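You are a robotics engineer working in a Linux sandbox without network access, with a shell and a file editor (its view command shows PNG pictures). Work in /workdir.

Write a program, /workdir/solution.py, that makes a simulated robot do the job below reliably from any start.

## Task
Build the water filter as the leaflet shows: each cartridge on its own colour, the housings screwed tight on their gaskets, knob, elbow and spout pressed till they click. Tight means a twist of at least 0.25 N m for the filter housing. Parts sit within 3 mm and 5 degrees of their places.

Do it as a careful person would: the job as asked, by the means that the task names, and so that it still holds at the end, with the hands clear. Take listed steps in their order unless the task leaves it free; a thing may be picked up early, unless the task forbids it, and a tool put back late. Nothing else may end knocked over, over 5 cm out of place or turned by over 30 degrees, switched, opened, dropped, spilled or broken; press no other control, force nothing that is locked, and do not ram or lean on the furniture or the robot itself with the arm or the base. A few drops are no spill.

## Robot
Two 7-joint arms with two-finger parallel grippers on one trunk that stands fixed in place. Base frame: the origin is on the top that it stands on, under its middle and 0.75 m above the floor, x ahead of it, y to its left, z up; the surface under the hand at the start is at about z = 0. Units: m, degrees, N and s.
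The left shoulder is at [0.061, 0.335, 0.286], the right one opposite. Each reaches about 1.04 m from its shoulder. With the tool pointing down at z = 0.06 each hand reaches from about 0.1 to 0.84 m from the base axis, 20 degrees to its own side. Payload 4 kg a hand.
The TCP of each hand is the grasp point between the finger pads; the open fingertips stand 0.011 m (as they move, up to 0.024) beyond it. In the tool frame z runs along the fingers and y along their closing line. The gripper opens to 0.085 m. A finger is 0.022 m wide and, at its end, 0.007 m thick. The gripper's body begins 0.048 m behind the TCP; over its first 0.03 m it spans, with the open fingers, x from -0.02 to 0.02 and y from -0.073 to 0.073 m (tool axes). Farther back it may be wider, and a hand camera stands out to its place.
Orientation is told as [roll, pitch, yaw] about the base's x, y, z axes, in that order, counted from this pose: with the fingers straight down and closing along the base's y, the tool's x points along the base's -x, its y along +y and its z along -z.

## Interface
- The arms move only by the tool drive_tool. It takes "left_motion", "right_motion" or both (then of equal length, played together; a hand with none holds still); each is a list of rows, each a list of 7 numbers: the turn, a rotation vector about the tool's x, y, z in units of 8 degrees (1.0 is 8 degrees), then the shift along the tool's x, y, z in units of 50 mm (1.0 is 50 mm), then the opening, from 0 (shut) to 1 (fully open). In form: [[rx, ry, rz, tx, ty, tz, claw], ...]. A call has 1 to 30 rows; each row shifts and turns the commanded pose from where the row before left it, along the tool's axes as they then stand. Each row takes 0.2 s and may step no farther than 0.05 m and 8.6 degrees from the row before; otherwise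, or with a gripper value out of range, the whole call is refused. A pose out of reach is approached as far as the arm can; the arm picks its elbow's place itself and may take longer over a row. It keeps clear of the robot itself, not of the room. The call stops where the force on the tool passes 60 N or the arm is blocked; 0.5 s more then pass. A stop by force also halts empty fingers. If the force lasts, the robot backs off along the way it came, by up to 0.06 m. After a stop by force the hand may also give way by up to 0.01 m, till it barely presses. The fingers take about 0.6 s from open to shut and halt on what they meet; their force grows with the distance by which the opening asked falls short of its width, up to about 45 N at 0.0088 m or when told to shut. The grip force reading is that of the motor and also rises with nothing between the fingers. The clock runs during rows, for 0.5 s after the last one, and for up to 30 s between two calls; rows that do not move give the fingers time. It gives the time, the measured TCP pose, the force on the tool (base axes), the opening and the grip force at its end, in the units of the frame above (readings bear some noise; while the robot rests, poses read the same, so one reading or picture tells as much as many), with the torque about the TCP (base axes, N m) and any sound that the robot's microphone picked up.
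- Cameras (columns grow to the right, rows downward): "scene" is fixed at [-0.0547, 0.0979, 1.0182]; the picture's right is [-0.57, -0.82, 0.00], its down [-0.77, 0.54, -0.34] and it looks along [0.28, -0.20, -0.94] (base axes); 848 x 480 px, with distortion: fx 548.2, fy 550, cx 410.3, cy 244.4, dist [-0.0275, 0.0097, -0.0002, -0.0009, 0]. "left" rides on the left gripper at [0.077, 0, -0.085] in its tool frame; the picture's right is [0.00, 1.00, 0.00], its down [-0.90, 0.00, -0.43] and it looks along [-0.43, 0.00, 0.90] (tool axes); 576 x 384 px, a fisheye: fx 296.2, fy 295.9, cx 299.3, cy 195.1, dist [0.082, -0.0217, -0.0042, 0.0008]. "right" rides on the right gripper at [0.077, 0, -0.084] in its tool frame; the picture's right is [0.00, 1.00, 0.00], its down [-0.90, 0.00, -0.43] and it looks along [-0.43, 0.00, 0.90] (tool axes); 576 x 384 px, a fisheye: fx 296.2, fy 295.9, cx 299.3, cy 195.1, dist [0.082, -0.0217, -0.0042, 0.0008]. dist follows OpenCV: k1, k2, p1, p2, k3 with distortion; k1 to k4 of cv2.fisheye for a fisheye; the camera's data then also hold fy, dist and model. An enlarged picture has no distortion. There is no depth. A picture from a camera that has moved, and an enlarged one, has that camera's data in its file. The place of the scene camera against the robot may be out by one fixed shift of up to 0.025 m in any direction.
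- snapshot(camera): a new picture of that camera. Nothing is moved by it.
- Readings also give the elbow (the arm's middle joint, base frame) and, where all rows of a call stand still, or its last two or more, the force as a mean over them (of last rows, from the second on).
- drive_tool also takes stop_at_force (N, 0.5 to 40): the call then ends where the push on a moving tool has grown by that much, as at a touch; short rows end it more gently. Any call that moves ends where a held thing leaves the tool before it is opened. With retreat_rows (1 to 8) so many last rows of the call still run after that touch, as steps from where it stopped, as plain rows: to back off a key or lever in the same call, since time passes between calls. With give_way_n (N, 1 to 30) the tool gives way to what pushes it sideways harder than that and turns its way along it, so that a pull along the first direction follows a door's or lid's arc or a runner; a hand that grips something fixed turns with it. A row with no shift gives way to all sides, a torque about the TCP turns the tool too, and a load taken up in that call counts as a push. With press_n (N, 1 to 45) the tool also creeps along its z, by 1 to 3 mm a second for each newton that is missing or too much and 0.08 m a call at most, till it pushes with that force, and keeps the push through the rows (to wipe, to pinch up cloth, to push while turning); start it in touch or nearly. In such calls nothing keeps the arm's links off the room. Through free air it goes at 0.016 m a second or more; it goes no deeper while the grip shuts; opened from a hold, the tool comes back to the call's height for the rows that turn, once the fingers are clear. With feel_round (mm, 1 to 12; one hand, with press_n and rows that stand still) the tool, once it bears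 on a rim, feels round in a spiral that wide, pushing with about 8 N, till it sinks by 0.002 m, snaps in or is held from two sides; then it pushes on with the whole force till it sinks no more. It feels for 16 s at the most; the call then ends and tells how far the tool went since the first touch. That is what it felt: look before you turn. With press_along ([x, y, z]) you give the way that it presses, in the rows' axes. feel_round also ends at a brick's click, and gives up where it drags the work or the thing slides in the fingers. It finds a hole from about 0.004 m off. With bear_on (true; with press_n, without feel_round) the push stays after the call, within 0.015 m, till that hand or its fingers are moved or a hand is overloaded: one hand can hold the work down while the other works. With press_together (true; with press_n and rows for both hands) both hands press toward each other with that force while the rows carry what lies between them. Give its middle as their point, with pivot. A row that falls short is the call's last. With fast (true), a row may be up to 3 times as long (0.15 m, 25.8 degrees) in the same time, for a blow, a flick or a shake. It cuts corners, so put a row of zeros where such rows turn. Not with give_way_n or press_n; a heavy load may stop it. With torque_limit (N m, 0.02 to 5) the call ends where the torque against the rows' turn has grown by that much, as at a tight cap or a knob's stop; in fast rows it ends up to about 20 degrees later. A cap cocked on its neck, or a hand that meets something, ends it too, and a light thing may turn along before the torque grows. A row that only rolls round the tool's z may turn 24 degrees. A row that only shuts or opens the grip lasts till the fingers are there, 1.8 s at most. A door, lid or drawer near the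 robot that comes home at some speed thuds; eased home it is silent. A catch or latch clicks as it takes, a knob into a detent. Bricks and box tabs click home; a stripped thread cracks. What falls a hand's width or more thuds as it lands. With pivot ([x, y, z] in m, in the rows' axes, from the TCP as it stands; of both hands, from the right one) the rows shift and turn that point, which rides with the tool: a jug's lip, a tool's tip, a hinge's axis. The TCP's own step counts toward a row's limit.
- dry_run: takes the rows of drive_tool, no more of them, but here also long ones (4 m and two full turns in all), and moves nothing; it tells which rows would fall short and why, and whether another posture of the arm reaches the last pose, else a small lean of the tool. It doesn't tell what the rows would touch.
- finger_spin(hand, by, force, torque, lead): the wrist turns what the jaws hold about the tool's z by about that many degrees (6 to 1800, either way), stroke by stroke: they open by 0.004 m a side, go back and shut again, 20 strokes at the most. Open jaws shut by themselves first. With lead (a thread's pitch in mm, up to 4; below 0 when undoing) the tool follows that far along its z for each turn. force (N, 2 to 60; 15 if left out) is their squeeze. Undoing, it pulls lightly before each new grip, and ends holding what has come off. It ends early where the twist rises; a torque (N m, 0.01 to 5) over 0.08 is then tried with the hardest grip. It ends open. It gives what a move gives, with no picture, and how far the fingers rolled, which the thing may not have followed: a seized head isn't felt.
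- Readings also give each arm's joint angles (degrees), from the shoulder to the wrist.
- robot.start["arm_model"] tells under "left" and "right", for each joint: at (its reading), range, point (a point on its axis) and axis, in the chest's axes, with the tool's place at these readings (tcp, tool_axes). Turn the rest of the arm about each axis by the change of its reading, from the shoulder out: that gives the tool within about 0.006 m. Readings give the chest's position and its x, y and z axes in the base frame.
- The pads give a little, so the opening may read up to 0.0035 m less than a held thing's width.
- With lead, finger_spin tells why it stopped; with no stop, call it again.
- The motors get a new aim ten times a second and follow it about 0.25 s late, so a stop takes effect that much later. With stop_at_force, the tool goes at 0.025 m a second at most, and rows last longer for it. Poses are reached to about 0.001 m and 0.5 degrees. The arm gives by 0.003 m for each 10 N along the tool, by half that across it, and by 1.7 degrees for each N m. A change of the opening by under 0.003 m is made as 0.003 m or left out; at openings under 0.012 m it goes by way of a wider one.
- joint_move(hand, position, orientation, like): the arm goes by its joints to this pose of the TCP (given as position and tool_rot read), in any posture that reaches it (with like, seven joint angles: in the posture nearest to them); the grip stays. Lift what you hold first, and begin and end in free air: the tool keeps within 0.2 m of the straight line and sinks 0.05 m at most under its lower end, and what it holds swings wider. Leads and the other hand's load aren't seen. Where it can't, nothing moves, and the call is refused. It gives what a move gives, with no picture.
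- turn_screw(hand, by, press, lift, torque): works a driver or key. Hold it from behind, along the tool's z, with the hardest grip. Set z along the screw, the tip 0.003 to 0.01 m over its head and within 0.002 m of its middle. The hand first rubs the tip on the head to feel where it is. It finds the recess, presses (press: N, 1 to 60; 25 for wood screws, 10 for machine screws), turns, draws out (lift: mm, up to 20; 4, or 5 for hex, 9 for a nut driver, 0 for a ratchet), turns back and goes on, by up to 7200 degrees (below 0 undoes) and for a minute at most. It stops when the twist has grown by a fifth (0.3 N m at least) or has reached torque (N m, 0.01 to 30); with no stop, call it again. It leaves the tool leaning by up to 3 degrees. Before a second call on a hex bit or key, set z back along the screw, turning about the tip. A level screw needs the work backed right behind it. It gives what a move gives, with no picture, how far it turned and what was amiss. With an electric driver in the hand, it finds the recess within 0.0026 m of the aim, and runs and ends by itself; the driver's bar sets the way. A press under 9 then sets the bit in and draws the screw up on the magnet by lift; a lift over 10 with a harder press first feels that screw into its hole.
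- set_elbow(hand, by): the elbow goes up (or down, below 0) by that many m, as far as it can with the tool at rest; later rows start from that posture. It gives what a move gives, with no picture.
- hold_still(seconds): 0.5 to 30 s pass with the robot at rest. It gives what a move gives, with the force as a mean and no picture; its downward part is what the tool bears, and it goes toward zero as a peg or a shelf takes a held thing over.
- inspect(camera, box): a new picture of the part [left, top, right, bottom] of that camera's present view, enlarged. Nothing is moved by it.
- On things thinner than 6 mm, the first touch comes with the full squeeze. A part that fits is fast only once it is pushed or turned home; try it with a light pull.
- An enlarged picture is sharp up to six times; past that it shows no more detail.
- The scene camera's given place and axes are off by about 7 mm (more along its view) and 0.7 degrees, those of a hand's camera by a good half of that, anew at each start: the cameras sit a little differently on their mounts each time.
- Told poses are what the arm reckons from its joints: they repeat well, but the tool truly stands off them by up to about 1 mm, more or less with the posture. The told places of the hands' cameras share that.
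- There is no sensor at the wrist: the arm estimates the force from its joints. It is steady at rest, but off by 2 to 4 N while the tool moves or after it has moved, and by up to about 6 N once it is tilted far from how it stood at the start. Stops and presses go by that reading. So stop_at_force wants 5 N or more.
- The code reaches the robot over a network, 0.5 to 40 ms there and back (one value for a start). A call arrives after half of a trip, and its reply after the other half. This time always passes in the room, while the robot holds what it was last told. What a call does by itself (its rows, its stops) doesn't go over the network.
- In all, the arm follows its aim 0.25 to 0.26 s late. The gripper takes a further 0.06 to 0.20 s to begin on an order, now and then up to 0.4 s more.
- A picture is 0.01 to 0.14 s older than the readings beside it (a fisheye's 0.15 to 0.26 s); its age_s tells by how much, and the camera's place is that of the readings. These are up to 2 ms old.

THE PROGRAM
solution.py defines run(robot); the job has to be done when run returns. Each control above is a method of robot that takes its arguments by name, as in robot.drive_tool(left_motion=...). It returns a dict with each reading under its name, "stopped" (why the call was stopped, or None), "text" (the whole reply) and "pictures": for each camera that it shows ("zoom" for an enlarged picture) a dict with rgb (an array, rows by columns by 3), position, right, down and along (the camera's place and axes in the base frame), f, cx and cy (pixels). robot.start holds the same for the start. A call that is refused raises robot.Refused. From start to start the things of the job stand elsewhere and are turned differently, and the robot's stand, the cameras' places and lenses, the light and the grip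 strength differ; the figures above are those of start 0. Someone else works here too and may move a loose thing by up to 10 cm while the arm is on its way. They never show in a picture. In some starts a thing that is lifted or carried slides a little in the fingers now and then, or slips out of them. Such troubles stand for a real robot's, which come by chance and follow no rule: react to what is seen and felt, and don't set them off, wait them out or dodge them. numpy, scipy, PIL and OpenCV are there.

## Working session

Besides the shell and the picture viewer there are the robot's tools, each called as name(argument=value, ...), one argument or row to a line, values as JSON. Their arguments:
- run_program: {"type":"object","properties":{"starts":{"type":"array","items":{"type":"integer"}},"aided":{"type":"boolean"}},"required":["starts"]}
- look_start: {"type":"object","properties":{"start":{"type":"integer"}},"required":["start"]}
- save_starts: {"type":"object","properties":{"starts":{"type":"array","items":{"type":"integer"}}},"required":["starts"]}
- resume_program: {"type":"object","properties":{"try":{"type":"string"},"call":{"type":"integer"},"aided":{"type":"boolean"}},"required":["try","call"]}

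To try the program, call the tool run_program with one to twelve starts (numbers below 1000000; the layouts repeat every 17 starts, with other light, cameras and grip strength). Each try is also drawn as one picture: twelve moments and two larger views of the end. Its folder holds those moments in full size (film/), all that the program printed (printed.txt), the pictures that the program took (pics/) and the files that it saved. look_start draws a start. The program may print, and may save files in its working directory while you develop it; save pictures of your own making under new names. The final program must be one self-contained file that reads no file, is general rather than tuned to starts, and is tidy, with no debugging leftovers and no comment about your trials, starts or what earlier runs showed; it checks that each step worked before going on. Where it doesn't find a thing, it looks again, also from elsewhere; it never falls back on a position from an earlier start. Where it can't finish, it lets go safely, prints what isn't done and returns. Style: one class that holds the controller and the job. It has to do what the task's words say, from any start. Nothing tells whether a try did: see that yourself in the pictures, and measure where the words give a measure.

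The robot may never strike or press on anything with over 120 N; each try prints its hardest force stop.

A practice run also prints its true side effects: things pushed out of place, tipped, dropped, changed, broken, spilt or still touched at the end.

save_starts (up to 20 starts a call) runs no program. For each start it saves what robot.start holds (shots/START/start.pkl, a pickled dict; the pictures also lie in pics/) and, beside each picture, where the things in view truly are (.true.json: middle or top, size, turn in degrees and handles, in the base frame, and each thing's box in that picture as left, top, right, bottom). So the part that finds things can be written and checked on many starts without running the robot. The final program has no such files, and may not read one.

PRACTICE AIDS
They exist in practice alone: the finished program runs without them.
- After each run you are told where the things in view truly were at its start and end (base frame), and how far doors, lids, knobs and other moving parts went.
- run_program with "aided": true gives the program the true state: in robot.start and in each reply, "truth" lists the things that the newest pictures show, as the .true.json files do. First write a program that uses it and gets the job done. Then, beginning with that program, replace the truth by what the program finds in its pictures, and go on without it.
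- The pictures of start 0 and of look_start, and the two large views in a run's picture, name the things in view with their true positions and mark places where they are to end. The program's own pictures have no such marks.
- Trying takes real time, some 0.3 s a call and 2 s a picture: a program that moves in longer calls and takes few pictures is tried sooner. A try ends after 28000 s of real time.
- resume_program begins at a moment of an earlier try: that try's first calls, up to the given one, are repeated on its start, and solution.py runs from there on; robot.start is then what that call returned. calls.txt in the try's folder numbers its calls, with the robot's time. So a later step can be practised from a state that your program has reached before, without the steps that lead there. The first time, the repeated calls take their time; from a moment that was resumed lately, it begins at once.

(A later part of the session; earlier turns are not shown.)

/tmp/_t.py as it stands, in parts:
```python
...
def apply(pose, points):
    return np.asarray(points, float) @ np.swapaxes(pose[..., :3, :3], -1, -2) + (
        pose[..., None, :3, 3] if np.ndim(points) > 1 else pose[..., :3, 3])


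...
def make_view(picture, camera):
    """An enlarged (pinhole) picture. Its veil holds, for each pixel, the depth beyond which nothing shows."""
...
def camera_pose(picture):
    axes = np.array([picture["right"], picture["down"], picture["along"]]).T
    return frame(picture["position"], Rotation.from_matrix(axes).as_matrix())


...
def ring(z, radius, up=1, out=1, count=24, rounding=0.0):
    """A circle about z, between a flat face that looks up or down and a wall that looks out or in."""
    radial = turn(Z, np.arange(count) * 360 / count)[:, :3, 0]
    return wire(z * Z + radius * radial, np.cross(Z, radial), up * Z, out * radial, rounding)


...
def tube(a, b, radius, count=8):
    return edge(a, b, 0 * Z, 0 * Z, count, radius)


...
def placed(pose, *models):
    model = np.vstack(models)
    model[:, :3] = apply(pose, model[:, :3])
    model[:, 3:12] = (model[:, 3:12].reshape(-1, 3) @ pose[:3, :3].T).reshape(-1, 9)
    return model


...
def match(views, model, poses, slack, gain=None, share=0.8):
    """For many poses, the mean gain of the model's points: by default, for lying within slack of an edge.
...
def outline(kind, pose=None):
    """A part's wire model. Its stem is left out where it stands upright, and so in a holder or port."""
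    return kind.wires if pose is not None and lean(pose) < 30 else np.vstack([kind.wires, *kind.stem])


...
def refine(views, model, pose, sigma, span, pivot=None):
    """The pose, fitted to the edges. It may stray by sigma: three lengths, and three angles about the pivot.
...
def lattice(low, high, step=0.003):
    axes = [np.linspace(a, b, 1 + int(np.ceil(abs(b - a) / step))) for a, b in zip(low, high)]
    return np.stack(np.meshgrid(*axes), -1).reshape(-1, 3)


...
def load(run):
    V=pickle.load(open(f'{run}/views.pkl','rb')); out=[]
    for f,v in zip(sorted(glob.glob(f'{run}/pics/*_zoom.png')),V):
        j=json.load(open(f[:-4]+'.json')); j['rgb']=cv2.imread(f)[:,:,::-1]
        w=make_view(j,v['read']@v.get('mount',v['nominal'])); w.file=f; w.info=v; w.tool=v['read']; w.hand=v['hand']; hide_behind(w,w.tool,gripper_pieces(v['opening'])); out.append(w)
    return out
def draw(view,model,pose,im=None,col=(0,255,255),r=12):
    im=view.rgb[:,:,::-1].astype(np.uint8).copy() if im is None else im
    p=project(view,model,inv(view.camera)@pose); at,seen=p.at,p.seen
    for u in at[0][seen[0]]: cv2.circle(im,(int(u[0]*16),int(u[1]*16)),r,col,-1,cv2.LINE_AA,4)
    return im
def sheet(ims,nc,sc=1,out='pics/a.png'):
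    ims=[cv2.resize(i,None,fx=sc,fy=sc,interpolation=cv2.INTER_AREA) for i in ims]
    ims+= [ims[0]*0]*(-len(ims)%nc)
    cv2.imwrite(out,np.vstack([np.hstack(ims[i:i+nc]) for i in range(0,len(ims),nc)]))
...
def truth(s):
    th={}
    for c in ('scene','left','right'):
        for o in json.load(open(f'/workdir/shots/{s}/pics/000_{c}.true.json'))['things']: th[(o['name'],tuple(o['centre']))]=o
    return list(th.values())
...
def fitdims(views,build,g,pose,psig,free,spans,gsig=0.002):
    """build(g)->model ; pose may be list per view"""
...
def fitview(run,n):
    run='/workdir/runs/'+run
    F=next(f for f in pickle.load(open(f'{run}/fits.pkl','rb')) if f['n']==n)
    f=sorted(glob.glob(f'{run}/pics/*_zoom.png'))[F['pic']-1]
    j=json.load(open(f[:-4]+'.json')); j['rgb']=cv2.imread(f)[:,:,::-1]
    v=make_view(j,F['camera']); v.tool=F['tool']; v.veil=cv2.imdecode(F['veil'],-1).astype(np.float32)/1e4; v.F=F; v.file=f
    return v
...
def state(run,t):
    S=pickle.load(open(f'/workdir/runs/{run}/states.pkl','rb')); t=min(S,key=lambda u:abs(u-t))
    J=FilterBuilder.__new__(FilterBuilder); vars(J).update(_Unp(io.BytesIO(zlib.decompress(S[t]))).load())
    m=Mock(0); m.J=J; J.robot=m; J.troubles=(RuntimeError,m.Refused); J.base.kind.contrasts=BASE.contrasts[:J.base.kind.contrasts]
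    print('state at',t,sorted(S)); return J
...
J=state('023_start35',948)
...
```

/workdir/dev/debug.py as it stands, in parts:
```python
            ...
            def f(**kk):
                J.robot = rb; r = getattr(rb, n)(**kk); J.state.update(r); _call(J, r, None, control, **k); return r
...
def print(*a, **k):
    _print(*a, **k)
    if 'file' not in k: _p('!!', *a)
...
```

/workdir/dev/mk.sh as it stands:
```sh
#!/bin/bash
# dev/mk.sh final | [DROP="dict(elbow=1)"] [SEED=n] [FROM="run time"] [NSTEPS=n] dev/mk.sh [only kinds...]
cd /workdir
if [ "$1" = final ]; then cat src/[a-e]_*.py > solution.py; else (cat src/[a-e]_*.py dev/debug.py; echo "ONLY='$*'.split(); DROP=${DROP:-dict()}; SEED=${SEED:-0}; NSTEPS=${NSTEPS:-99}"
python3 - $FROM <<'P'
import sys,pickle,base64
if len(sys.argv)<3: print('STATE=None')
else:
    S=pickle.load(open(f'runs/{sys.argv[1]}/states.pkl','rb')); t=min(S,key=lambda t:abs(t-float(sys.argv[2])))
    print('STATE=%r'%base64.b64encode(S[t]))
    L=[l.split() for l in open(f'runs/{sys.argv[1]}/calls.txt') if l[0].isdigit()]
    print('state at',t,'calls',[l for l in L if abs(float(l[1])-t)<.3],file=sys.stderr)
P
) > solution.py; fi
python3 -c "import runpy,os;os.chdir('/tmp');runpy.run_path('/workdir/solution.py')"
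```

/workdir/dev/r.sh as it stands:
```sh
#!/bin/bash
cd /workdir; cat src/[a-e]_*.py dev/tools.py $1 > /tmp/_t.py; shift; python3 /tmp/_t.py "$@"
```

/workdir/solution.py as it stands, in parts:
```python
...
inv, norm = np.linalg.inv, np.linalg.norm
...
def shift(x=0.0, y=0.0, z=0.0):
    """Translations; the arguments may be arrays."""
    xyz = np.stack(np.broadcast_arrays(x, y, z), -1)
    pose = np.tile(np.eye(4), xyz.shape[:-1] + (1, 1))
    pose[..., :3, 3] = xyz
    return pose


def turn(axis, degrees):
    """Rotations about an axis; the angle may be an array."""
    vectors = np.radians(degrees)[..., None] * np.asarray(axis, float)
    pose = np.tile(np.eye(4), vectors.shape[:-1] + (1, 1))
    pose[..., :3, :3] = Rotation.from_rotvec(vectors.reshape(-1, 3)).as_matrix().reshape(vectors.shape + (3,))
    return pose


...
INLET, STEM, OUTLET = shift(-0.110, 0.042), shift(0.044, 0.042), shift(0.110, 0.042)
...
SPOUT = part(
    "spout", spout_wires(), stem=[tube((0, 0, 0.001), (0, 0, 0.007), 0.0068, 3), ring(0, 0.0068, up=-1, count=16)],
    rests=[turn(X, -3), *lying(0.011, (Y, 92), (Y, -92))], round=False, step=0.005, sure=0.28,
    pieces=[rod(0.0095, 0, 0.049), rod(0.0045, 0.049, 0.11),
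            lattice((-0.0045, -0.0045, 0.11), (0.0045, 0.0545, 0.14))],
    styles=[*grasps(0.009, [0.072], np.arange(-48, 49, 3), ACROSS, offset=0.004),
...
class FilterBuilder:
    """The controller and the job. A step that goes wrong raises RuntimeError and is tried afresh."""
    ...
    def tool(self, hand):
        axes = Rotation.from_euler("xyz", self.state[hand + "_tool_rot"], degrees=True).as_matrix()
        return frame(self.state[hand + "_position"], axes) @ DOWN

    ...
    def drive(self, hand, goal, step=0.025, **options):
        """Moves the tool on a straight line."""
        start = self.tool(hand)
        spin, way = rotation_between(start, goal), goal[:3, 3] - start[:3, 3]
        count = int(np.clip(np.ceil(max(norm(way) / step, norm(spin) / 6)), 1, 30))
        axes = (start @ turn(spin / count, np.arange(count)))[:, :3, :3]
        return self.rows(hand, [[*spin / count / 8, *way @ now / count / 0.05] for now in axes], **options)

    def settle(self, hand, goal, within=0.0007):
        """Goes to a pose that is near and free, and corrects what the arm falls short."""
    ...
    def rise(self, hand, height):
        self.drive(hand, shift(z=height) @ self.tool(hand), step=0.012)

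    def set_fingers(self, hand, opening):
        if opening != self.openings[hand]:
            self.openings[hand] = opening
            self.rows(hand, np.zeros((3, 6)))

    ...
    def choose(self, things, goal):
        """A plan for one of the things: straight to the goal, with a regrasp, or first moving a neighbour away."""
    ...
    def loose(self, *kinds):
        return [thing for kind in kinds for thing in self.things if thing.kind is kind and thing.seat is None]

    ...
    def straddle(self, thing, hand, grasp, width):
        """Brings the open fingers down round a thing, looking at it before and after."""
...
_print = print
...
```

```bash
cd /workdir; cut -c1-175 runs/024_start38/printed.txt | head -19; ls runs/024_start38/pics | head -40; tail -8 runs/024_start38/log.txt | cut -c1-200; grep -n "follow spout" runs/024_start38/log.txt
```

```text
0 tilt 0 [ 0.1 -0.1  0.4  0.1] grip [ 0.   0.  -0.9] tilted [ 0.    0.2   0.   -0.03  0.02  0.  ] up [-1.4  -1.1  -1.2  -0.07 -0.34 -0.21]
1 tilt 3 [ 0.1 -0.1  0.4  0.1] grip [-0.6 -0.9  1.2] tilted [ 0.2   0.6  -0.7  -0.08 -0.01 -0.08] up [-0.5   0.4  -3.8  -0.01 -0.01 -0.17]
2 tilt 4.5 [ 0.1 -0.1  0.4  0.1] grip [-1.9  0.3 -0.3] tilted [ 0.   -1.    0.3   0.19 -0.21  0.1 ] up [ 0.   -0.4  -1.4  -0.04 -0.02 -0.15]
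3 tilt 0 [-0.4  0.4  0.9  0.7] grip [-1.7 -1.9  0. ] tilted [ 0.    0.    0.   -0.01  0.01  0.  ] up [ 1.4   0.9  -1.   -0.19  0.26 -0.15]
4 tilt 3 [-0.4  0.4  0.9  0.7] grip [-1.4 -0.5  0.4] tilted [-0.7  -1.8   0.2   0.24 -0.51  0.12] up [ 0.4   0.4  -2.2  -0.03 -0.18 -0.01]
5 tilt 4.5 [-0.4  0.4  0.9  0.7] grip [-0.6 -0.6 -0.4] tilted [-0.5  -1.5   0.8  -0.02 -0.32 -0.02] up [-0.7   0.   -1.7  -0.05 -0.09 -0.16]
6 tilt 0 [-0.6 -1.3 -0.4  0. ] grip [-0.7 -0.5 -1.5] tilted [-0.1  -0.1  -0.1   0.01 -0.01  0.  ] up [-0.8  -0.5  -0.5   0.15 -0.01 -0.17]
7 tilt 3 [-0.6 -1.3 -0.4  0. ] grip [-1.8 -0.8 -0.7] tilted [-0.4   0.1   0.2   0.28 -0.06  0.05] up [ 0.5  -1.4  -2.3   0.34  0.28 -0.14]
8 tilt 4.5 [-0.6 -1.3 -0.4  0. ] grip [-0.2 -2.1 -1.6] tilted [-0.7  -0.1   0.4   0.14 -0.21  0.03] up [-1.1   0.5   0.2   0.03  0.08 -0.01]
9 tilt 0 [-1.9 -0.2 -0.9 -0.5] grip [-2.9 -0.1 -0.4] tilted [ 0.   -0.1   0.1   0.02 -0.01  0.  ] up [ 3.   -0.3  -2.4   0.02  0.26 -0.12]
10 tilt 3 [-1.9 -0.2 -0.9 -0.5] grip [-0.7 -0.7  0.9] tilted [ 0.1   0.3  -0.9   0.04 -0.06 -0.02] up [-1.3   1.   -3.1  -0.14 -0.1  -0.19]
11 tilt 4.5 [-1.9 -0.2 -0.9 -0.5] grip [-2.2 -0.1 -1.7] tilted [-1.5  -2.5   0.4   0.23 -0.24  0.08] up [ 1.   -0.9  -1.7   0.07 -0.08 -0.07]
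12 tilt 0 [-0.4 -0.3  0.3  0.7] grip [-1.7  0.3  0.4] tilted [-0.1  -0.1   0.    0.   -0.01  0.01] up [ 0.2  -1.1  -2.5   0.09 -0.15 -0.2 ]
13 tilt 3 [-0.4 -0.3  0.3  0.7] grip [-0.9 -0.1 -1.5] tilted [-0.5  -1.4   2.2   0.25 -0.24  0.03] up [-0.6  -1.7  -0.6   0.14 -0.08 -0.11]
14 tilt 4.5 [-0.4 -0.3  0.3  0.7] grip [-1.8 -1.2 -0.8] tilted [-1.2   0.5   1.5  -0.29 -0.54 -0.08] up [-0.7  -0.2  -2.3  -0.11 -0.28 -0.24]
15 tilt 0 [-0.1  1.4 -0.5  0.2] grip [-0.8  0.1 -0.1] tilted [ 0.    0.1   0.3  -0.01  0.    0.  ] up [ 0.6  -1.2  -1.9   0.09 -0.03 -0.1 ]
16 tilt 3 [-0.1  1.4 -0.5  0.2] grip [ 0.1  0.2 -0.7] tilted [-1.5  -0.2   0.1  -0.06 -0.46 -0.08] up [-2.3  -0.8  -0.9  -0.09 -0.49 -0.26]
17 tilt 4.5 [-0.1  1.4 -0.5  0.2] grip [-0.9  0.2  0.1] tilted [-1.1  -0.9  -0.7  -0.04 -0.31  0.04] up [-0.7  -0.2  -3.   -0.04 -0.21 -0.02]
18 tilt 0 [ 0.7  0.1 -0.5 -0.6] grip [-0.5 -2.2 -1.6] tilted [-0.1   0.    0.   -0.01  0.    0.  ] up [ 0.    0.7  -0.8  -0.03  0.31 -0.24]
1018_zoom.json
1018_zoom.png
1055_zoom.json
1055_zoom.png
1085_zoom.json
1085_zoom.png
1122_zoom.json
1122_zoom.png
1157_zoom.json
1157_zoom.png
715_zoom.json
715_zoom.png
721_zoom.json
721_zoom.png
725_zoom.json
725_zoom.png
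733_zoom.json
733_zoom.png
747_zoom.json
747_zoom.png
761_zoom.json
761_zoom.png
768_zoom.json
768_zoom.png
778_zoom.json
778_zoom.png
790_zoom.json
790_zoom.png
802_zoom.json
802_zoom.png
810_zoom.json
810_zoom.png
818_zoom.json
818_zoom.png
830_zoom.json
830_zoom.png
844_zoom.json
844_zoom.png
852_zoom.json
852_zoom.png
    try: inst(k, s)
         ~~~~^^^^^^
  File "solution.py", line 1633, in _exp
    J.rise(h, .1); raise SystemError
                   ^^^^^^^^^^^^^^^^^
SystemError

1781.0 END cpu 5
6:1315.1    follow spout #1 0.44 True d (-0.1 0.0 -0.0|-0.0 0.0 1.9)
10:1321.1    follow spout #2 0.26 True d (-1.7 -2.9 0.0|-0.0 0.1 -6.3)
41:1363.1    follow spout #3 0.29 True d (-4.0 2.3 0.1|-0.0 0.1 -8.5)
71:1405.3    follow spout #4 0.38 True d (-0.9 -2.7 0.0|-0.0 -0.0 -0.3)
100:1446.4    follow spout #5 0.32 True d (2.3 2.3 -0.1|0.0 0.2 1.6)
126:1482.5    follow spout #6 0.30 True d (-0.5 -0.5 0.1|0.0 0.1 -8.0)
150:1516.7    follow spout #7 0.33 True d (0.2 -1.2 0.1|0.0 0.1 1.2)
177:1553.0    follow spout #8 0.30 True d (1.4 1.9 -0.0|-0.0 -0.1 -0.0)
206:1590.8    follow spout #9 0.31 True d (-2.1 1.1 0.1|-0.0 0.0 -6.7)
234:1628.4    follow spout #10 0.33 True d (0.2 -1.9 -0.0|0.0 0.0 -1.1)
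264:1667.1    follow spout #11 0.31 True d (-2.7 1.7 0.1|0.0 0.1 -9.6)
288:1701.5    follow spout #12 0.34 True d (1.9 -2.9 -0.0|-0.0 -0.1 6.6)
319:1741.1    follow spout #13 0.36 True d (-2.3 -0.9 -0.0|-0.1 -0.1 -7.7)
347:1778.4    follow spout #14 0.31 True d (-0.2 -0.6 0.0|0.0 0.1 2.2)
```

```bash
cd /workdir; python3 - <<'E'
import cv2,numpy as np,glob
F=sorted(glob.glob('runs/024_start38/pics/*_zoom.png'),key=lambda f:int(f.split('/')[-1].split('_')[0]))
ims=[cv2.resize(cv2.imread(f),(320,320),interpolation=cv2.INTER_AREA) for f in F[:15]]
cv2.imwrite('pics/a.png',np.vstack([np.hstack(ims[i:i+5]) for i in range(0,15,5)]))
E
awk '$1>=1306 && $1<=1345' runs/023_start38/log.txt | cut -c1-150; awk '$1>=1260 && $1<=1290' runs/023_start35/log.txt | cut -c1-150
```

```text
1306.3    follow base #116 0.61 True d (-0.9 0.7 -0.3|0.0 -0.0 0.9)
1306.3    examine #117 0.59 (-0.4 -0.3 32.4|0.1 -0.1 0.0) lean 0.2 True
1306.3 INSTALL spout
1306.3   plan spout right cost 0.5 tilt 6 w 0.009 [ 0.3537 -0.5869  0.0717] lean 3 
1308.1       . d r 2 [413.9, -154.6, 200.4] F [-2.0, -0.6, -1.7] T -0.17 w 0.0692 q [-32, 64] 
1314.3       . j r 0 [353.4, -570.4, 199.8] F [0.1, -0.1, 0.4] T -0.03 w 0.0692 q [3, -44] 
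1315.0       . d r 1 [354.8, -571.3, 183.9] F [-0.8, -0.4, 0.5] T -0.01 w 0.0692 q [3, -43] 
1316.8       . d r 3 [353.7, -571.1, 184.0] F [-1.6, -0.7, -0.4] T -0.03 w 0.0231 q [3, -43] 
1317.8    follow spout #118 0.40 True d (-0.1 2.0 -0.0|0.1 0.7 0.2)
1318.8       . d r 1 [354.4, -568.7, 183.9] F [-1.9, -1.6, -1.5] T -0.08 w 0.0231 q [3, -44] 
1318.8       . settled (-0.1 -0.3 -0.2|0.0 0.3 0.1)
1322.8       . d r 17 [353.6, -568.3, 99.3] F [-1.0, -1.1, 0.2] T 0.13 w 0.0231 q [1, -43] 8 
1323.8    follow spout #119 0.36 True d (0.0 1.2 0.3|-0.1 -0.1 0.3)
1324.8       . d r 1 [353.9, -567.3, 100.8] F [-0.4, -1.2, -0.5] T -0.02 w 0.0231 q [1, -43] 
1325.5       . d r 1 [354.0, -567.4, 99.4] F [-0.2, -1.0, 0.2] T 0.03 w 0.0231 q [1, -43] 
1325.5       . settled (-0.0 0.0 0.7|-0.1 -0.2 -0.1)
1327.1       . d r 3 [354.2, -567.3, 99.3] F [0.0, -1.9, -0.7] T -0.01 w 0.0088 q [1, -43] 
1328.8       . d r 6 [355.1, -567.9, 129.9] F [0.3, -0.4, -6.0] T -0.13 w 0.0088 q [2, -44] 20 
1328.8   insert
1331.0       . d r 6 [355.1, -567.8, 260.6] F [-0.2, -1.0, -4.3] T -0.18 w 0.0088 q [3, -46] 
1335.4       . j r 0 [445.7, -333.9, 259.0] F [-0.4, -0.5, -3.2] T -0.07 w 0.0088 q [0, 27] 
1339.7       . j r 0 [370.3, -86.7, 259.8] F [0.5, -3.1, 0.7] T -0.06 w 0.0088 q [-2, 98] 
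1341.1       . d r 4 [368.1, -85.5, 175.8] F [-2.7, 0.5, 1.1] T 0.03 w 0.0088 q [-3, 98] 
1342.1    load #120 0.21 True d (6.8 1.3 17.7|-0.6 4.2 0.3)
1342.1    follow base #121 0.32 True d (0.1 0.2 -0.0|0.0 -0.0 -0.2)
1343.4       . d r 1 [370.1, -85.1, 193.9] F [-1.9, -1.4, 1.6] T -0.1 w 0.0088 q [-2, 91] 
1344.1       . d r 1 [368.0, -84.9, 192.9] F [-1.8, -0.1, 1.5] T -0.06 w 0.0088 q [-2, 91] 
1344.1       . settled (0.2 -0.4 0.5|-0.2 -0.1 0.0)
1260.9       . d r 3 [305.7, -563.4, 102.0] F [0.1, 1.4, 1.7] T 0.08 w 0.0224 q [9, 53] 
1260.9   plan spout right cost 4.2 tilt 25 w 0.009 [ 0.3055 -0.5888  0.0733] lean 1 
1263.6       . d r 5 [305.0, -564.0, 218.5] F [0.9, 1.0, -0.5] T -0.09 w 0.0224 q [-1, 88] 
1264.4       . j r 0 [305.8, -562.8, 220.0] F [1.0, 0.7, -0.1] T -0.12 w 0.0224 q [-1, 88] 
1265.3       . d r 2 [305.6, -564.1, 185.6] F [1.0, 1.2, 0.4] T 0.0 w 0.0224 q [0, 80] 
1266.4    follow spout #115 0.38 True d (-0.4 1.1 0.1|0.0 0.3 -0.5)
1267.4       . d r 1 [306.2, -562.5, 186.8] F [1.0, 0.8, 0.4] T 0.05 w 0.0224 q [0, 79] 
1268.2       . d r 1 [305.2, -561.8, 184.6] F [1.4, 0.7, -0.2] T 0.01 w 0.0224 q [0, 79] 
1268.9       . d r 1 [306.4, -562.9, 186.2] F [1.0, 0.6, 0.0] T -0.02 w 0.0224 q [0, 80] 
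1268.9       . settled (-0.7 0.6 0.0|0.2 -0.1 -0.1)
1273.6       . d r 17 [305.7, -561.9, 103.8] F [1.3, 0.5, 0.4] T -0.01 w 0.0224 q [8, 53] 8 
1274.6    follow spout #116 0.38 True d (-0.2 -5.7 -0.3|1.1 0.3 0.2)
1275.6       . d r 1 [306.0, -569.3, 103.5] F [0.8, 1.2, 0.8] T 0.06 w 0.0224 q [7, 57] 
1276.3       . d r 1 [305.7, -568.5, 102.2] F [0.9, 0.0, 0.8] T 0.1 w 0.0224 q [6, 58] 
1277.0       . d r 1 [305.4, -568.3, 102.7] F [1.0, 0.1, 0.2] T 0.14 w 0.0224 q [6, 58] 
1277.0       . settled (0.4 -0.2 0.2|0.2 -0.1 -0.4)
1278.6       . d r 3 [305.7, -568.3, 102.7] F [1.4, 0.8, 0.2] T 0.12 w 0.0088 q [7, 57] 
1281.1       . d r 6 [304.8, -567.7, 132.9] F [1.3, 0.8, -3.5] T -0.14 w 0.0088 q [2, 68] 20 
1281.1   insert
1282.4       . d r 3 [304.8, -568.4, 199.7] F [1.3, 0.5, -2.8] T -0.03 w 0.0088 q [-3, 86] 
1287.0       . j r 0 [201.2, -272.9, 199.5] F [1.7, 1.0, -0.3] T -0.08 w 0.0088 q [-18, 33] 
1288.5       . d r 1 [201.0, -272.3, 178.5] F [1.3, 1.0, -0.4] T -0.07 w 0.0088 q [-19, 27] 
1289.5    load #117 0.27 True d (0.9 -0.4 -0.4|0.4 0.5 0.1)
1289.5    follow base #118 0.36 True d (0.3 0.2 -0.0|-0.0 -0.0 -0.1)
1289.5       . settled (-0.2 -0.2 -0.4|0.2 -0.1 -0.1)
```

View /workdir/pics/a.png

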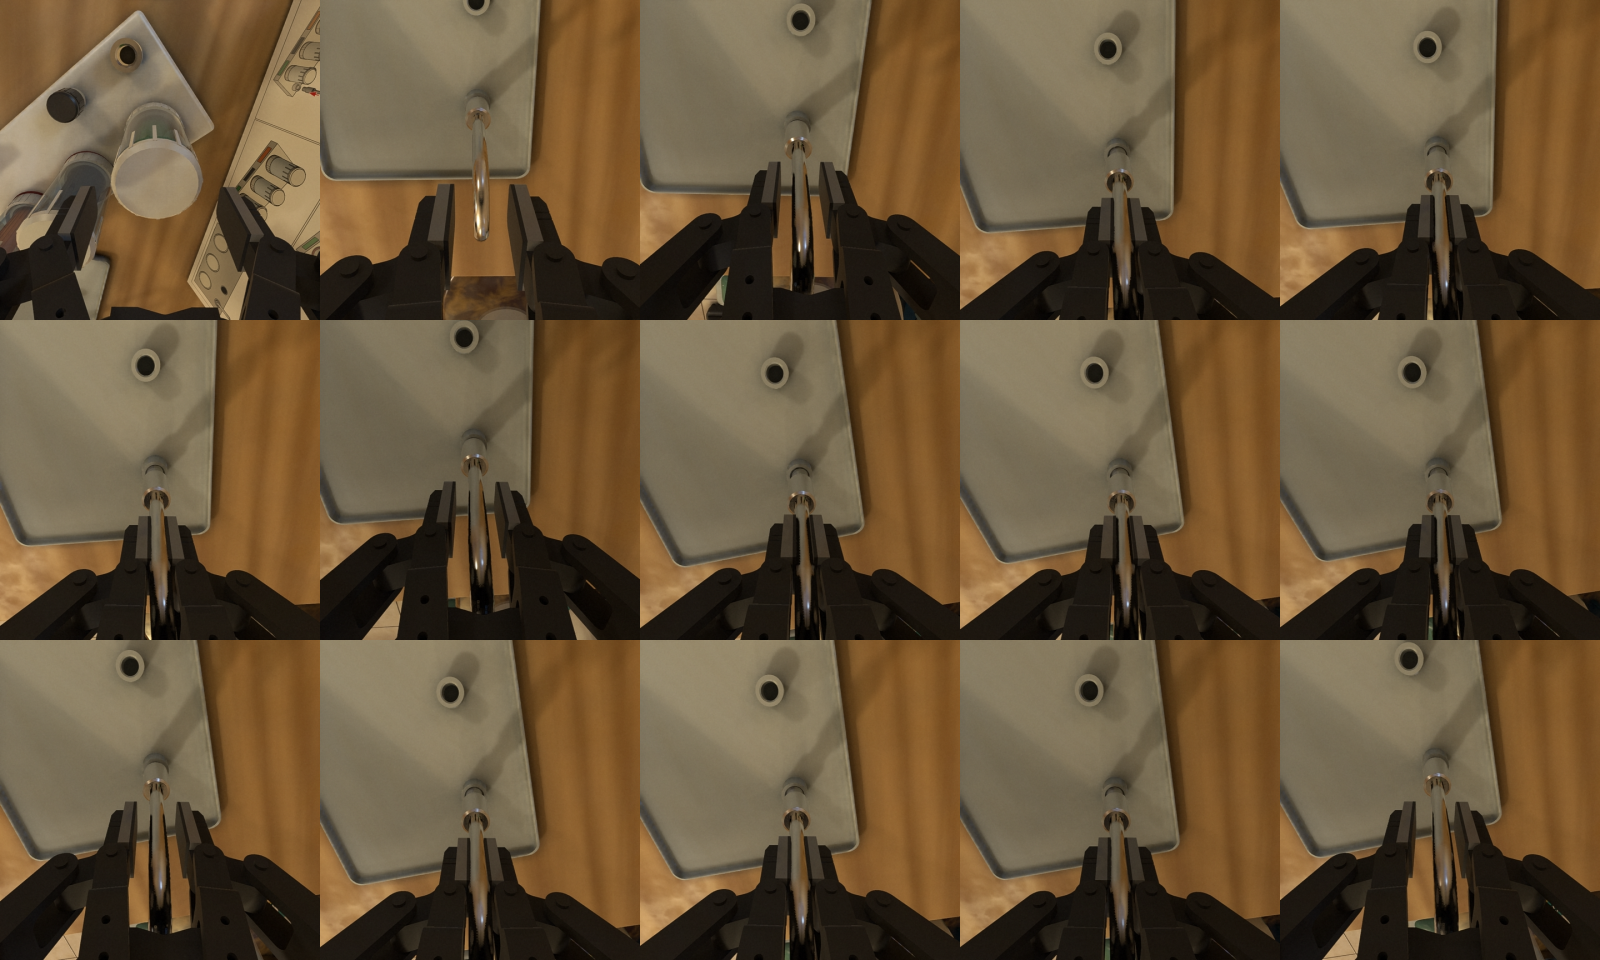

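```bash
cd /workdir; FROM="023_start38 1306.3" dev/mk.sh; cat >> solution.py <<'E'

def _exp(J, kind, seat):
    t = J.loose(SPOUT)[0]; h = 'right'
    plan = J.choose([t], J.base.pose @ OUTLET @ shift(z=.03)); g = plan.grasp
    J.straddle(t, h, g, 0.009)
    rng = np.random.default_rng(0); T0 = J.tool(h); piv = t.pose @ shift(z=0.008)
    def tr():
        r = J.robot.snapshot(camera=h)['truth']; r = r['things'] if isinstance(r, dict) else r
        return [(o['centre'], o['yaw'], o.get('tilt')) for n in ('tray', 'spout') for o in r if n in o['name'] and o['centre'][1] < -.3]
    _print(tr())
    for i in range(30):
        tilt = (0, 3)[i % 2]
        err = rng.normal(0, 1, 3) * [.0008, 1.0, .7] * (i > 1)
        T = piv @ shift(x=err[0]) @ shift(z=.08) @ turn(Y, err[1]) @ shift(z=-.08) @ inv(piv) @ T0
        J.settle(h, T); J.set_fingers(h, 0); T = J.tool(h)
        S = piv @ turn(X, tilt) @ inv(piv) @ T
        if tilt: J.drive(h, S, step=.002)
        J.drive(h, shift(z=.014) @ J.tool(h), step=.005, stop_at_force=20)
        _print(i, 'tilt', tilt, (err * [1e3, 1, 1]).round(1), 'F', J.state[h + '_contact_force'], tr())
        J.drive(h, S, step=.003); J.drive(h, T, step=.003); J.drive(h, T0); J.set_fingers(h, .023)
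    J.rise(h, .1); raise SystemError
FilterBuilder.install = _exp
E
```

```text
state at 1306.3 calls [['655', '1306.3', 's', 'hold_still'], ['656', '1306.3', 's', 'inspect']]
```

resume_program(
  try="023_start38",
  call=656,
  aided=true,
)

```text
start 38: the program ran to its end; ended at 1597 s after 281 calls; force stops 0; side effects: none; picture: runs/025_start38/film.png
truly, at the start (base frame, m): water filter base middle [0.338, -0.201, 0.028], turned 49.0 degrees; housing gasket middle [0.347, 0.021, 0.014], turned 0.0 degrees; sediment cartridge middle [0.247, 0.105, 0.047], turned 0.0 degrees; housing gasket middle [0.347, 0.105, 0.014], turned 0.0 degrees; carbon cartridge middle [0.247, 0.189, 0.047], turned 0.0 degrees; housing gasket middle [0.347, 0.189, 0.014], turned 0.0 degrees; mineral cartridge middle [0.247, 0.021, 0.047], turned 0.0 degrees; filter housing middle [0.253, -0.419, 0.054], turned 180.0 degrees; filter housing middle [0.16, -0.517, 0.028], turned -106.0 degrees; filter housing middle [0.286, -0.6, 0.032], turned -70.0 degrees; swivel spout middle [0.355, -0.586, 0.073], turned -180.0 degrees; inlet elbow middle [0.355, -0.489, 0.023], turned 180.0 degrees; tap knob middle [0.355, -0.415, 0.015], turned 180.0 degrees; spray bottle trigger middle [0.5, -0.849, 0.097], turned to -0.0 degrees (shut 0.0, open 20.0); filter housing tray middle [0.305, -0.505, 0.011], turned 180.0 degrees; water filter leaflet middle [0.614, -0.178, 0.133], turned -86.0 degrees
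truly, at the end (base frame, m): water filter base middle [0.336, -0.2, 0.028], turned 50.0 degrees; housing gasket middle [0.301, -0.285, 0.031], turned -119.0 degrees; sediment cartridge middle [0.301, -0.286, 0.073], turned -64.0 degrees; housing gasket middle [0.356, -0.218, 0.031], turned -68.0 degrees; carbon cartridge middle [0.357, -0.217, 0.073], turned -38.0 degrees; housing gasket middle [0.414, -0.151, 0.031], turned -112.0 degrees; mineral cartridge middle [0.413, -0.15, 0.073], turned -19.0 degrees; filter housing middle [0.357, -0.218, 0.083], turned -163.0 degrees; filter housing middle [0.301, -0.286, 0.083], turned -93.0 degrees; filter housing middle [0.414, -0.15, 0.083], turned 47.0 degrees; swivel spout middle [0.352, -0.6, 0.073], turned 176.0 degrees; inlet elbow middle [0.227, -0.252, 0.049], turned 49.0 degrees; tap knob middle [0.332, -0.14, 0.053], turned -154.0 degrees; filter housing tray middle [0.304, -0.52, 0.011], turned -180.0 degrees; spray bottle middle [0.5, -0.885, 0.007], turned -90.0 degrees
truly, parts that move: spray bottle trigger turns from 0 (shut) to 20 (open) degrees: -0 at the start, -0 to -0 on the way, -0 at the end
.1, -1.2, -2.9] [([0.305, -0.507, 0.011], 180.0, 0), ([0.355, -0.585, 0.091], 179.0, 2)]
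10 tilt 0 [-0.8 -0.2 -0.1] F [-2.3, -1.0, -3.2] [([0.305, -0.508, 0.011], 180.0, 0), ([0.354, -0.589, 0.088], 178.0, 2)]
11 tilt 3 [0.4 0.2 0.2] F [-2.2, -0.6, -1.4] [([0.304, -0.506, 0.011], 180.0, 0), ([0.353, -0.585, 0.09], 178.0, 0)]
12 tilt 0 [-0.5 -0.1  0.5] F [-0.5, -1.2, -3.1] [([0.305, -0.507, 0.011], 180.0, 0), ([0.354, -0.588, 0.087], 177.0, 3)]
13 tilt 3 [ 1.2 -1.3  1.1] F [-1.1, -0.4, -0.8] [([0.302, -0.507, 0.011], 179.0, 0), ([0.352, -0.585, 0.089], 179.0, 1)]
14 tilt 0 [1.1 0.8 0.2] F [-1.4, -0.7, -2.2] [([0.304, -0.507, 0.011], 180.0, 0), ([0.354, -0.588, 0.087], -179.0, 2)]
15 tilt 3 [-0.3  1.5  1.4] F [-0.9, -0.8, -1.6] [([0.307, -0.509, 0.011], 180.0, 0), ([0.355, -0.586, 0.089], -180.0, 1)]
16 tilt 0 [1.4 1.3 0.3] F [-1.0, 1.2, -2.1] [([0.305, -0.509, 0.011], 179.0, 0), ([0.353, -0.591, 0.088], -180.0, 3)]
17 tilt 3 [-1.  -0.   0.5] F [-0.9, 0.2, -1.3] [([0.305, -0.511, 0.011], 179.0, 0), ([0.354, -0.589, 0.09], 178.0, 1)]
18 tilt 0 [-1.   0.4  0.3] F [-1.2, -0.2, -2.5] [([0.306, -0.511, 0.011], 180.0, 0), ([0.355, -0.593, 0.088], 178.0, 3)]
19 tilt 3 [ 0.6 -1.2 -0.5] F [-2.2, -1.4, -2.0] [([0.304, -0.511, 0.011], 179.0, 0), ([0.354, -0.59, 0.09], 179.0, 1)]
20 tilt 0 [-0.3 -1.2  1.2] F [-1.4, -0.3, -0.5] [([0.304, -0.511, 0.011], 179.0, 0), ([0.354, -0.593, 0.088], 179.0, 2)]
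21 tilt 3 [-0.4  0.3 -0.2] F [-1.5, -1.0, -1.7] [([0.306, -0.512, 0.011], 179.0, 0), ([0.355, -0.591, 0.089], 178.0, 0)]
22 tilt 0 [1.3 1.3 0.4] F [-0.8, 0.1, -0.1] [([0.306, -0.513, 0.011], 179.0, 0), ([0.354, -0.595, 0.087], 179.0, 3)]
23 tilt 3 [-1.8  0.1  0.5] F [-3.6, -0.1, -1.8] [([0.308, -0.514, 0.011], 180.0, 0), ([0.355, -0.591, 0.09], 176.0, 2)]
24 tilt 0 [ 0.8 -0.6  1.3] F [-0.9, -0.7, -5.0] [([0.302, -0.516, 0.023], -178.0, 3), ([0.353, -0.595, 0.087], 177.0, 2)]
25 tilt 3 [-1.1 -0.7  0.7] F [-0.6, -0.4, -0.8] [([0.304, -0.515, 0.011], -179.0, 0), ([0.354, -0.591, 0.09], 176.0, 1)]
26 tilt 0 [0.  2.  0.1] F [-1.1, -1.4, -1.7] [([0.306, -0.517, 0.011], -179.0, 0), ([0.354, -0.595, 0.088], 177.0, 2)]
27 tilt 3 [-0.5 -0.4 -0.8] F [0.4, -0.1, -1.5] [([0.304, -0.516, 0.011], -179.0, 0), ([0.354, -0.593, 0.091], 176.0, 1)]
28 tilt 0 [-1.   0.6  0.4] F [-1.0, -0.8, -2.6] [([0.305, -0.517, 0.011], -179.0, 0), ([0.354, -0.597, 0.088], 175.0, 2)]
29 tilt 3 [ 1.  -0.8  1.2] F [-1.2, -1.6, -2.6] [([0.303, -0.519, 0.011], -180.0, 0), ([0.352, -0.595, 0.09], 175.0, 2)]
crashed
```

```bash
cd /workdir; cut -c1-150 runs/025_start38/printed.txt | head -12
```

```text
[([0.305, -0.505, 0.011], -180.0, 0), ([0.355, -0.586, 0.073], -180.0, 3)]
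0 tilt 0 [ 0. -0.  0.] F [-0.8, -2.1, -2.3] [([0.304, -0.505, 0.011], -180.0, 0), ([0.355, -0.586, 0.087], 180.0, 3)]
1 tilt 3 [ 0. -0.  0.] F [-1.9, 0.2, -2.7] [([0.305, -0.505, 0.011], 180.0, 0), ([0.355, -0.583, 0.09], -180.0, 0)]
2 tilt 0 [ 1.   0.9 -0.5] F [-1.3, -1.7, -1.2] [([0.305, -0.506, 0.011], 180.0, 0), ([0.355, -0.586, 0.088], -179.0, 2)]
3 tilt 3 [-1.  -0.6  0. ] F [-0.9, -1.2, -1.7] [([0.305, -0.506, 0.011], 180.0, 0), ([0.356, -0.583, 0.09], 180.0, 1)]
4 tilt 0 [-1.9 -0.2 -0.9] F [-0.5, -0.4, -1.2] [([0.306, -0.507, 0.011], 180.0, 0), ([0.356, -0.587, 0.088], 178.0, 2)]
5 tilt 3 [-0.6 -0.5 -0.2] F [-0.7, -0.4, -2.1] [([0.305, -0.506, 0.011], 180.0, 0), ([0.354, -0.583, 0.089], 177.0, 1)]
6 tilt 0 [ 0.3  1.  -0.1] F [-0.6, -0.1, -3.2] [([0.306, -0.506, 0.011], -180.0, 0), ([0.353, -0.587, 0.088], 176.0, 3)]
7 tilt 3 [ 1.1 -0.7  0.2] F [-1.6, -1.6, -2.2] [([0.303, -0.507, 0.011], 179.0, 0), ([0.353, -0.584, 0.09], 179.0, 2)]
8 tilt 0 [ 0.7  0.1 -0.5] F [-1.4, -1.2, -2.7] [([0.304, -0.507, 0.011], 180.0, 0), ([0.355, -0.589, 0.087], -180.0, 3)]
9 tilt 3 [-0.7 -0.5  0.2] F [-0.1, -1.2, -2.9] [([0.305, -0.507, 0.011], 180.0, 0), ([0.355, -0.585, 0.091], 179.0, 2)]
10 tilt 0 [-0.8 -0.2 -0.1] F [-2.3, -1.0, -3.2] [([0.305, -0.508, 0.011], 180.0, 0), ([0.354, -0.589, 0.088], 178.0, 2)]
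```

```bash
cd /workdir; cat > /tmp/a.py <<'E'
ims=[]
for r,n in (('023_start38',126),('023_start35',136),('023_start35',137),('023_start35',114)):
    v=fitview(r,n); m=outline(SPOUT); p=v.F['pose']
    if n!=114: p=refine([v],m,p,(.003,.003,.0005,.5,.5,3),.002)
    print(v.rgb.shape,v.f,match([v],m,p,.001,share=.3),p[2])
    im=draw(v,m,p,r=10); ims.append(cv2.resize(im,(800,800),interpolation=cv2.INTER_CUBIC))
sheet(ims,2)
E
dev/r.sh /tmp/a.py
```

```text
(576, 576, 3) 675.7 [0.2973] [ 0.9916  0.0262 -0.1264  0.0133]
(576, 576, 3) 682.1 [0.2188] [-0.9993 -0.0136 -0.034   0.0098]
(576, 576, 3) 384.2 [0.3649] [-0.9996 -0.0125 -0.0263  0.0098]
(576, 576, 3) 400.4 [0.3124] [ 0.0023  0.4489 -0.8936  0.0894]
```

View /workdir/pics/a.png

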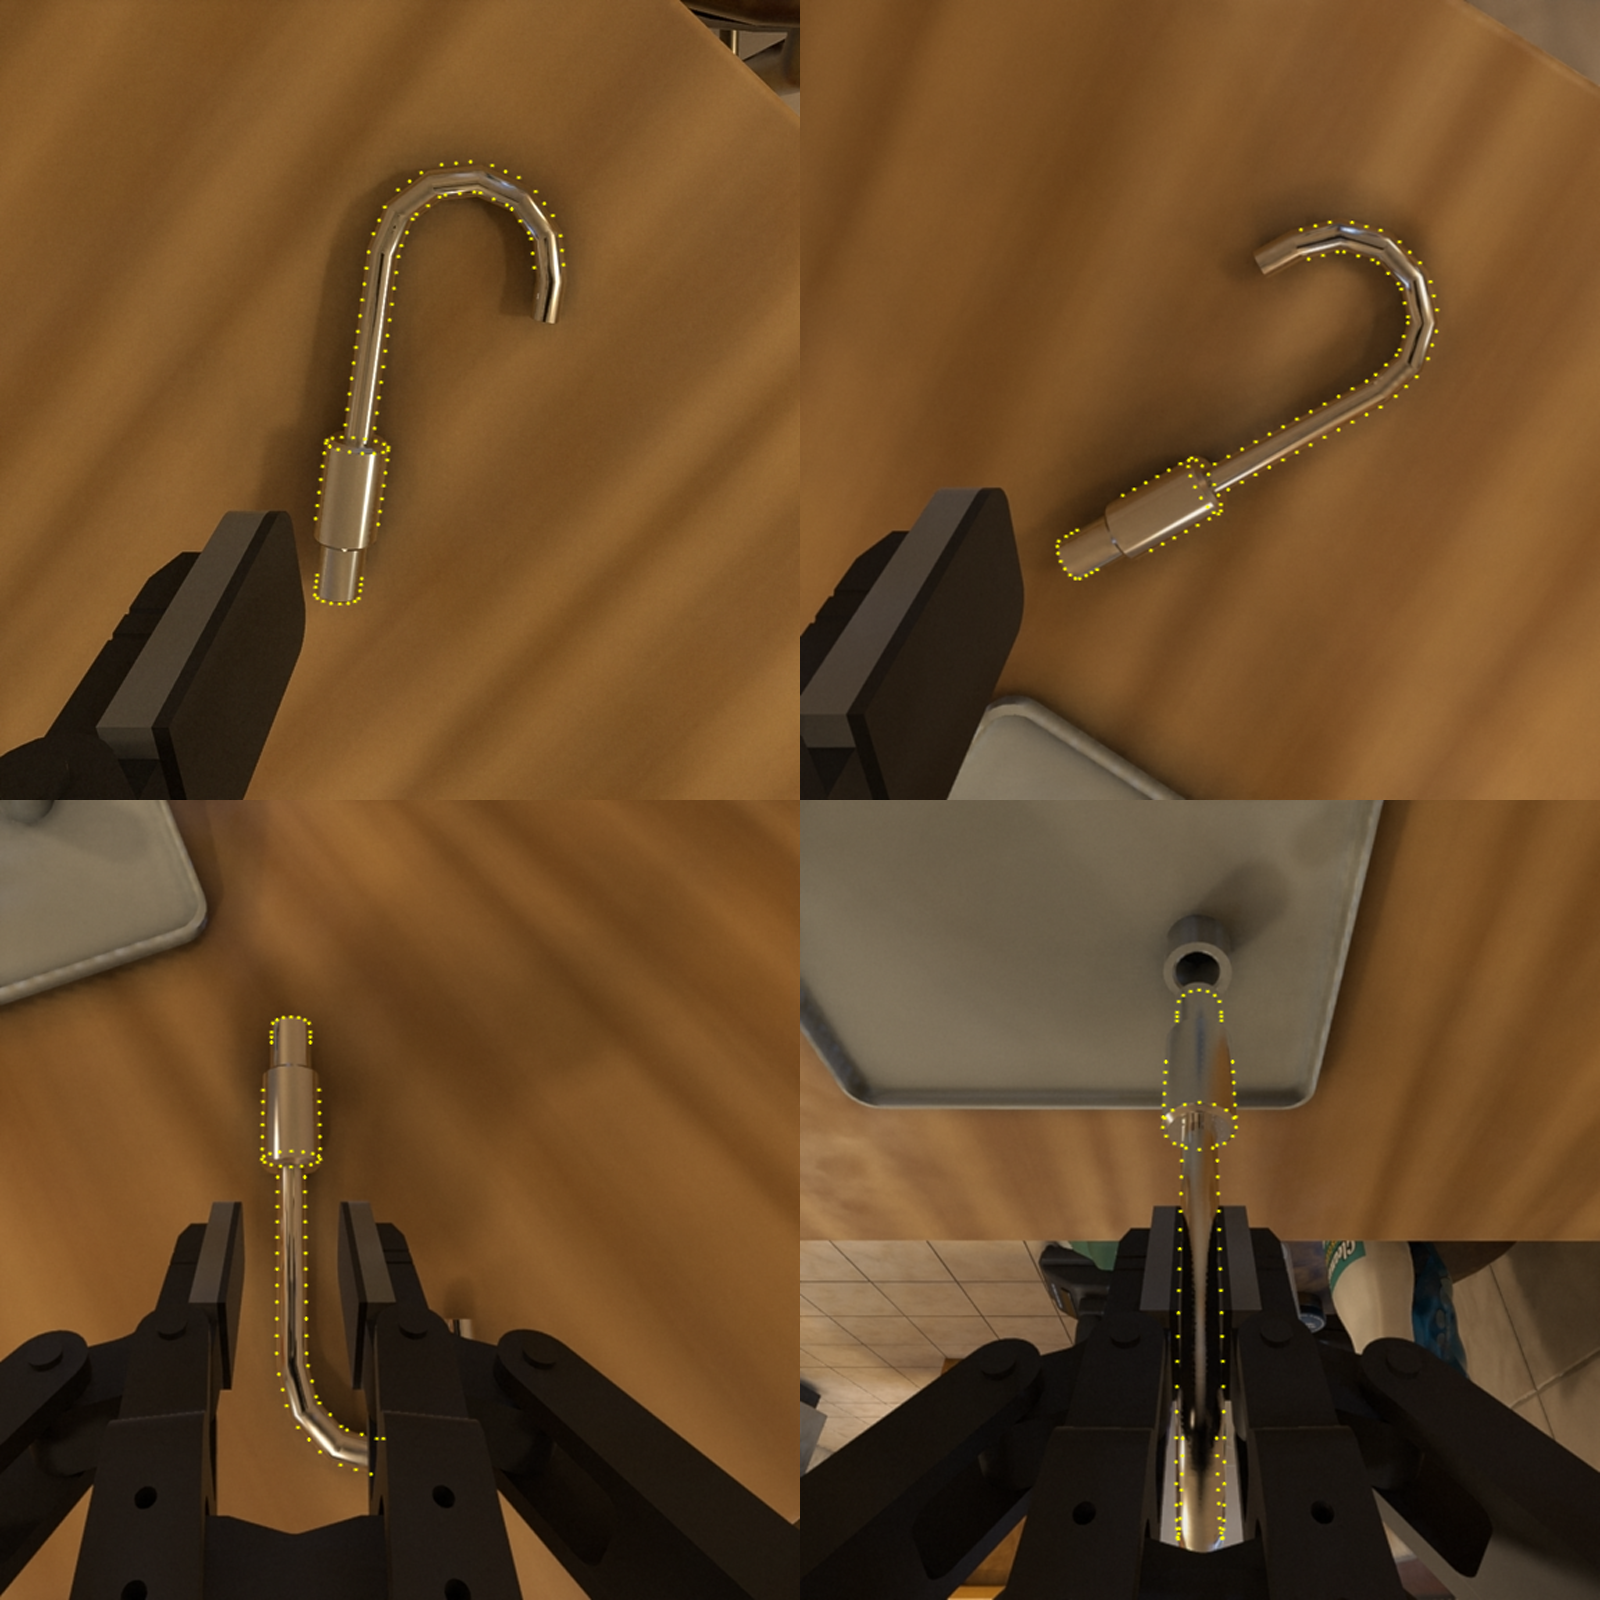

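```bash
cd /workdir; cat > /tmp/a.py <<'E'
print([o for o in truth(0) if 'spout' in o['name']])
def build(g):
    bends = apply(shift(y=g['rb'], z=g['zb']) @ turn(X, np.arange(0, -181, -30)), (0, -g['rb'], 0))
    end=np.array([0,2*g['rb'],g['ze']])
    return np.vstack([tube((0,0,.002),(0,0,.014),g['rst'],5), ring(0,g['rst'],up=-1,count=16), ring(g['z1'],g['rs'],up=-1,count=16), tube((0, 0, 0.018), (0, 0, 0.044), g['rs'], 8), ring(g['z2'], g['rs'], count=16),
                      tube((0, 0, 0.052), bends[0], g['rt'], 12), *(tube(a, b, g['rt'], 3) for a, b in zip(bends, bends[1:])), tube(bends[-1],end,g['rt'],4), placed(shift(*end),ring(0,g['rt'],up=-1,count=8))])
g=dict(rb=.025,zb=.110,ze=.098,rst=.0062,z1=.016,z2=.046,rs=.009,rt=.004)
ims=[]
for r,n in (('023_start38',126),('023_start35',136),('023_start35',131),('023_start38',125)):
    v=fitview(r,n); F=sorted(glob.glob(f'runs/{r}/pics/*_zoom.png')); f=F[v.F['pic']-2]
    j=json.load(open(f[:-4]+'.json')); j['rgb']=cv2.imread(f)[:,:,::-1]; j1=json.load(open(v.file[:-4]+'.json'))
    w=make_view(j,camera_pose(j)@inv(camera_pose(j1))@v.camera)
    p=fitview(r,{131:136,125:126}.get(n,n)).F['pose']
    for sp in (.004,.002): p=refine([w,v],build(g),p,(.003,.003,.003,3,3,3),sp)
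    m,p=fitdims([w,v],build,g,p,(.002,.002,.002,.03,.03,.03),g,np.geomspace(.0015,.0005,6),.0007)
    print(match([w,v],m,p,.001,share=.3),p[2])
    for u in (w,v): ims.append(cv2.resize(draw(u,m,p,r=10),(800,800),interpolation=cv2.INTER_CUBIC))
sheet(ims[:4],2)
# holder
v=fitview('023_start35',114); J=state('023_start35',1249.7); v.camera=v.tool@J.mounts['right']; v.veil[:]=9; o=J.load.origin
def hb(g): return np.vstack([ring(g['h'],g['ro'],count=24),ring(g['h'],g['ri'],out=0,count=20),ring(0,g['ro'],up=-1,count=16)])
p=shift(*o[:2,3],.004); g=dict(h=.015,ro=.011,ri=.007)
P=shift(*lattice((-.008,-.008,0),(.008,.008,0),.001).T)@p; p=P[match([v],hb(g),P,.002).argmax()]
m,p=fitdims([v],hb,g,p,(.003,.003,.0001,0,0,0),g,np.geomspace(.002,.0005,6),.002); print(p[:3,3],o[:3,3],match([v],m,p,.001))
E
cat dev/sim.py /tmp/a.py > /tmp/b.py; dev/r.sh /tmp/b.py
```

```text
[{'name': 'swivel spout', 'centre': [0.355, -0.436, 0.073], 'size': [0.019, 0.065, 0.141], 'yaw': -180.0, 'tilt': 3, 'foot_top_z': [0.001, 0.145], 'box': [142, 110, 219, 144]}]
share 0.75 pose [-0.36  0.05  0.3 ] [-0.18  0.35  0.21] {'rb': 24.91, 'zb': 109.99, 'ze': 98.09, 'rst': 5.58, 'z1': 15.77, 'z2': 45.92, 'rs': 8.88, 'rt': 3.76}
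[0.3451] [ 0.9992  0.0341 -0.0227  0.0036]
share 0.71 pose [-0.17 -0.26  0.49] [-0.23 -0.17  0.28] {'rb': 24.63, 'zb': 109.71, 'ze': 97.5, 'rst': 6.42, 'z1': 17.04, 'z2': 46.14, 'rs': 9.03, 'rt': 3.77}
[0.403] [-0.9995  0.0098 -0.0295  0.0074]
share 0.71 pose [-0.17 -0.01  0.23] [-0.08 -0.33  0.23] {'rb': 24.72, 'zb': 110.09, 'ze': 97.76, 'rst': 6.44, 'z1': 16.03, 'z2': 46.3, 'rs': 9.08, 'rt': 3.81}
[0.3936] [-0.9993  0.0036 -0.036   0.0066]
share 0.73 pose [-0.31  0.09 -0.5 ] [-0.57  0.01  0.17] {'rb': 24.88, 'zb': 109.62, 'ze': 98.04, 'rst': 6.39, 'z1': 17.35, 'z2': 45.86, 'rs': 8.79, 'rt': 3.72}
[0.301] [ 0.9959  0.0546 -0.0717  0.0082]
state at 1249.7 [82.6, 175.2, 224.3, 260.8, 308.0, 351.8, 401.7, 438.4, 485.7, 675.0, 872.6, 913.7, 948.0, 1162.7, 1223.4, 1249.7, 1315.0, 1344.9, 1362.7, 1689.7, 2009.1, 2022.4, 2098.4]
share 0.80 pose [-0.29  0.34  0.  ] [ 0. -0.  0.] {'h': 16.53, 'ro': 10.97, 'ri': 7.01}
[ 0.3053 -0.5605  0.004 ] [ 0.3056 -0.5639  0.0039] [0.6362]
```

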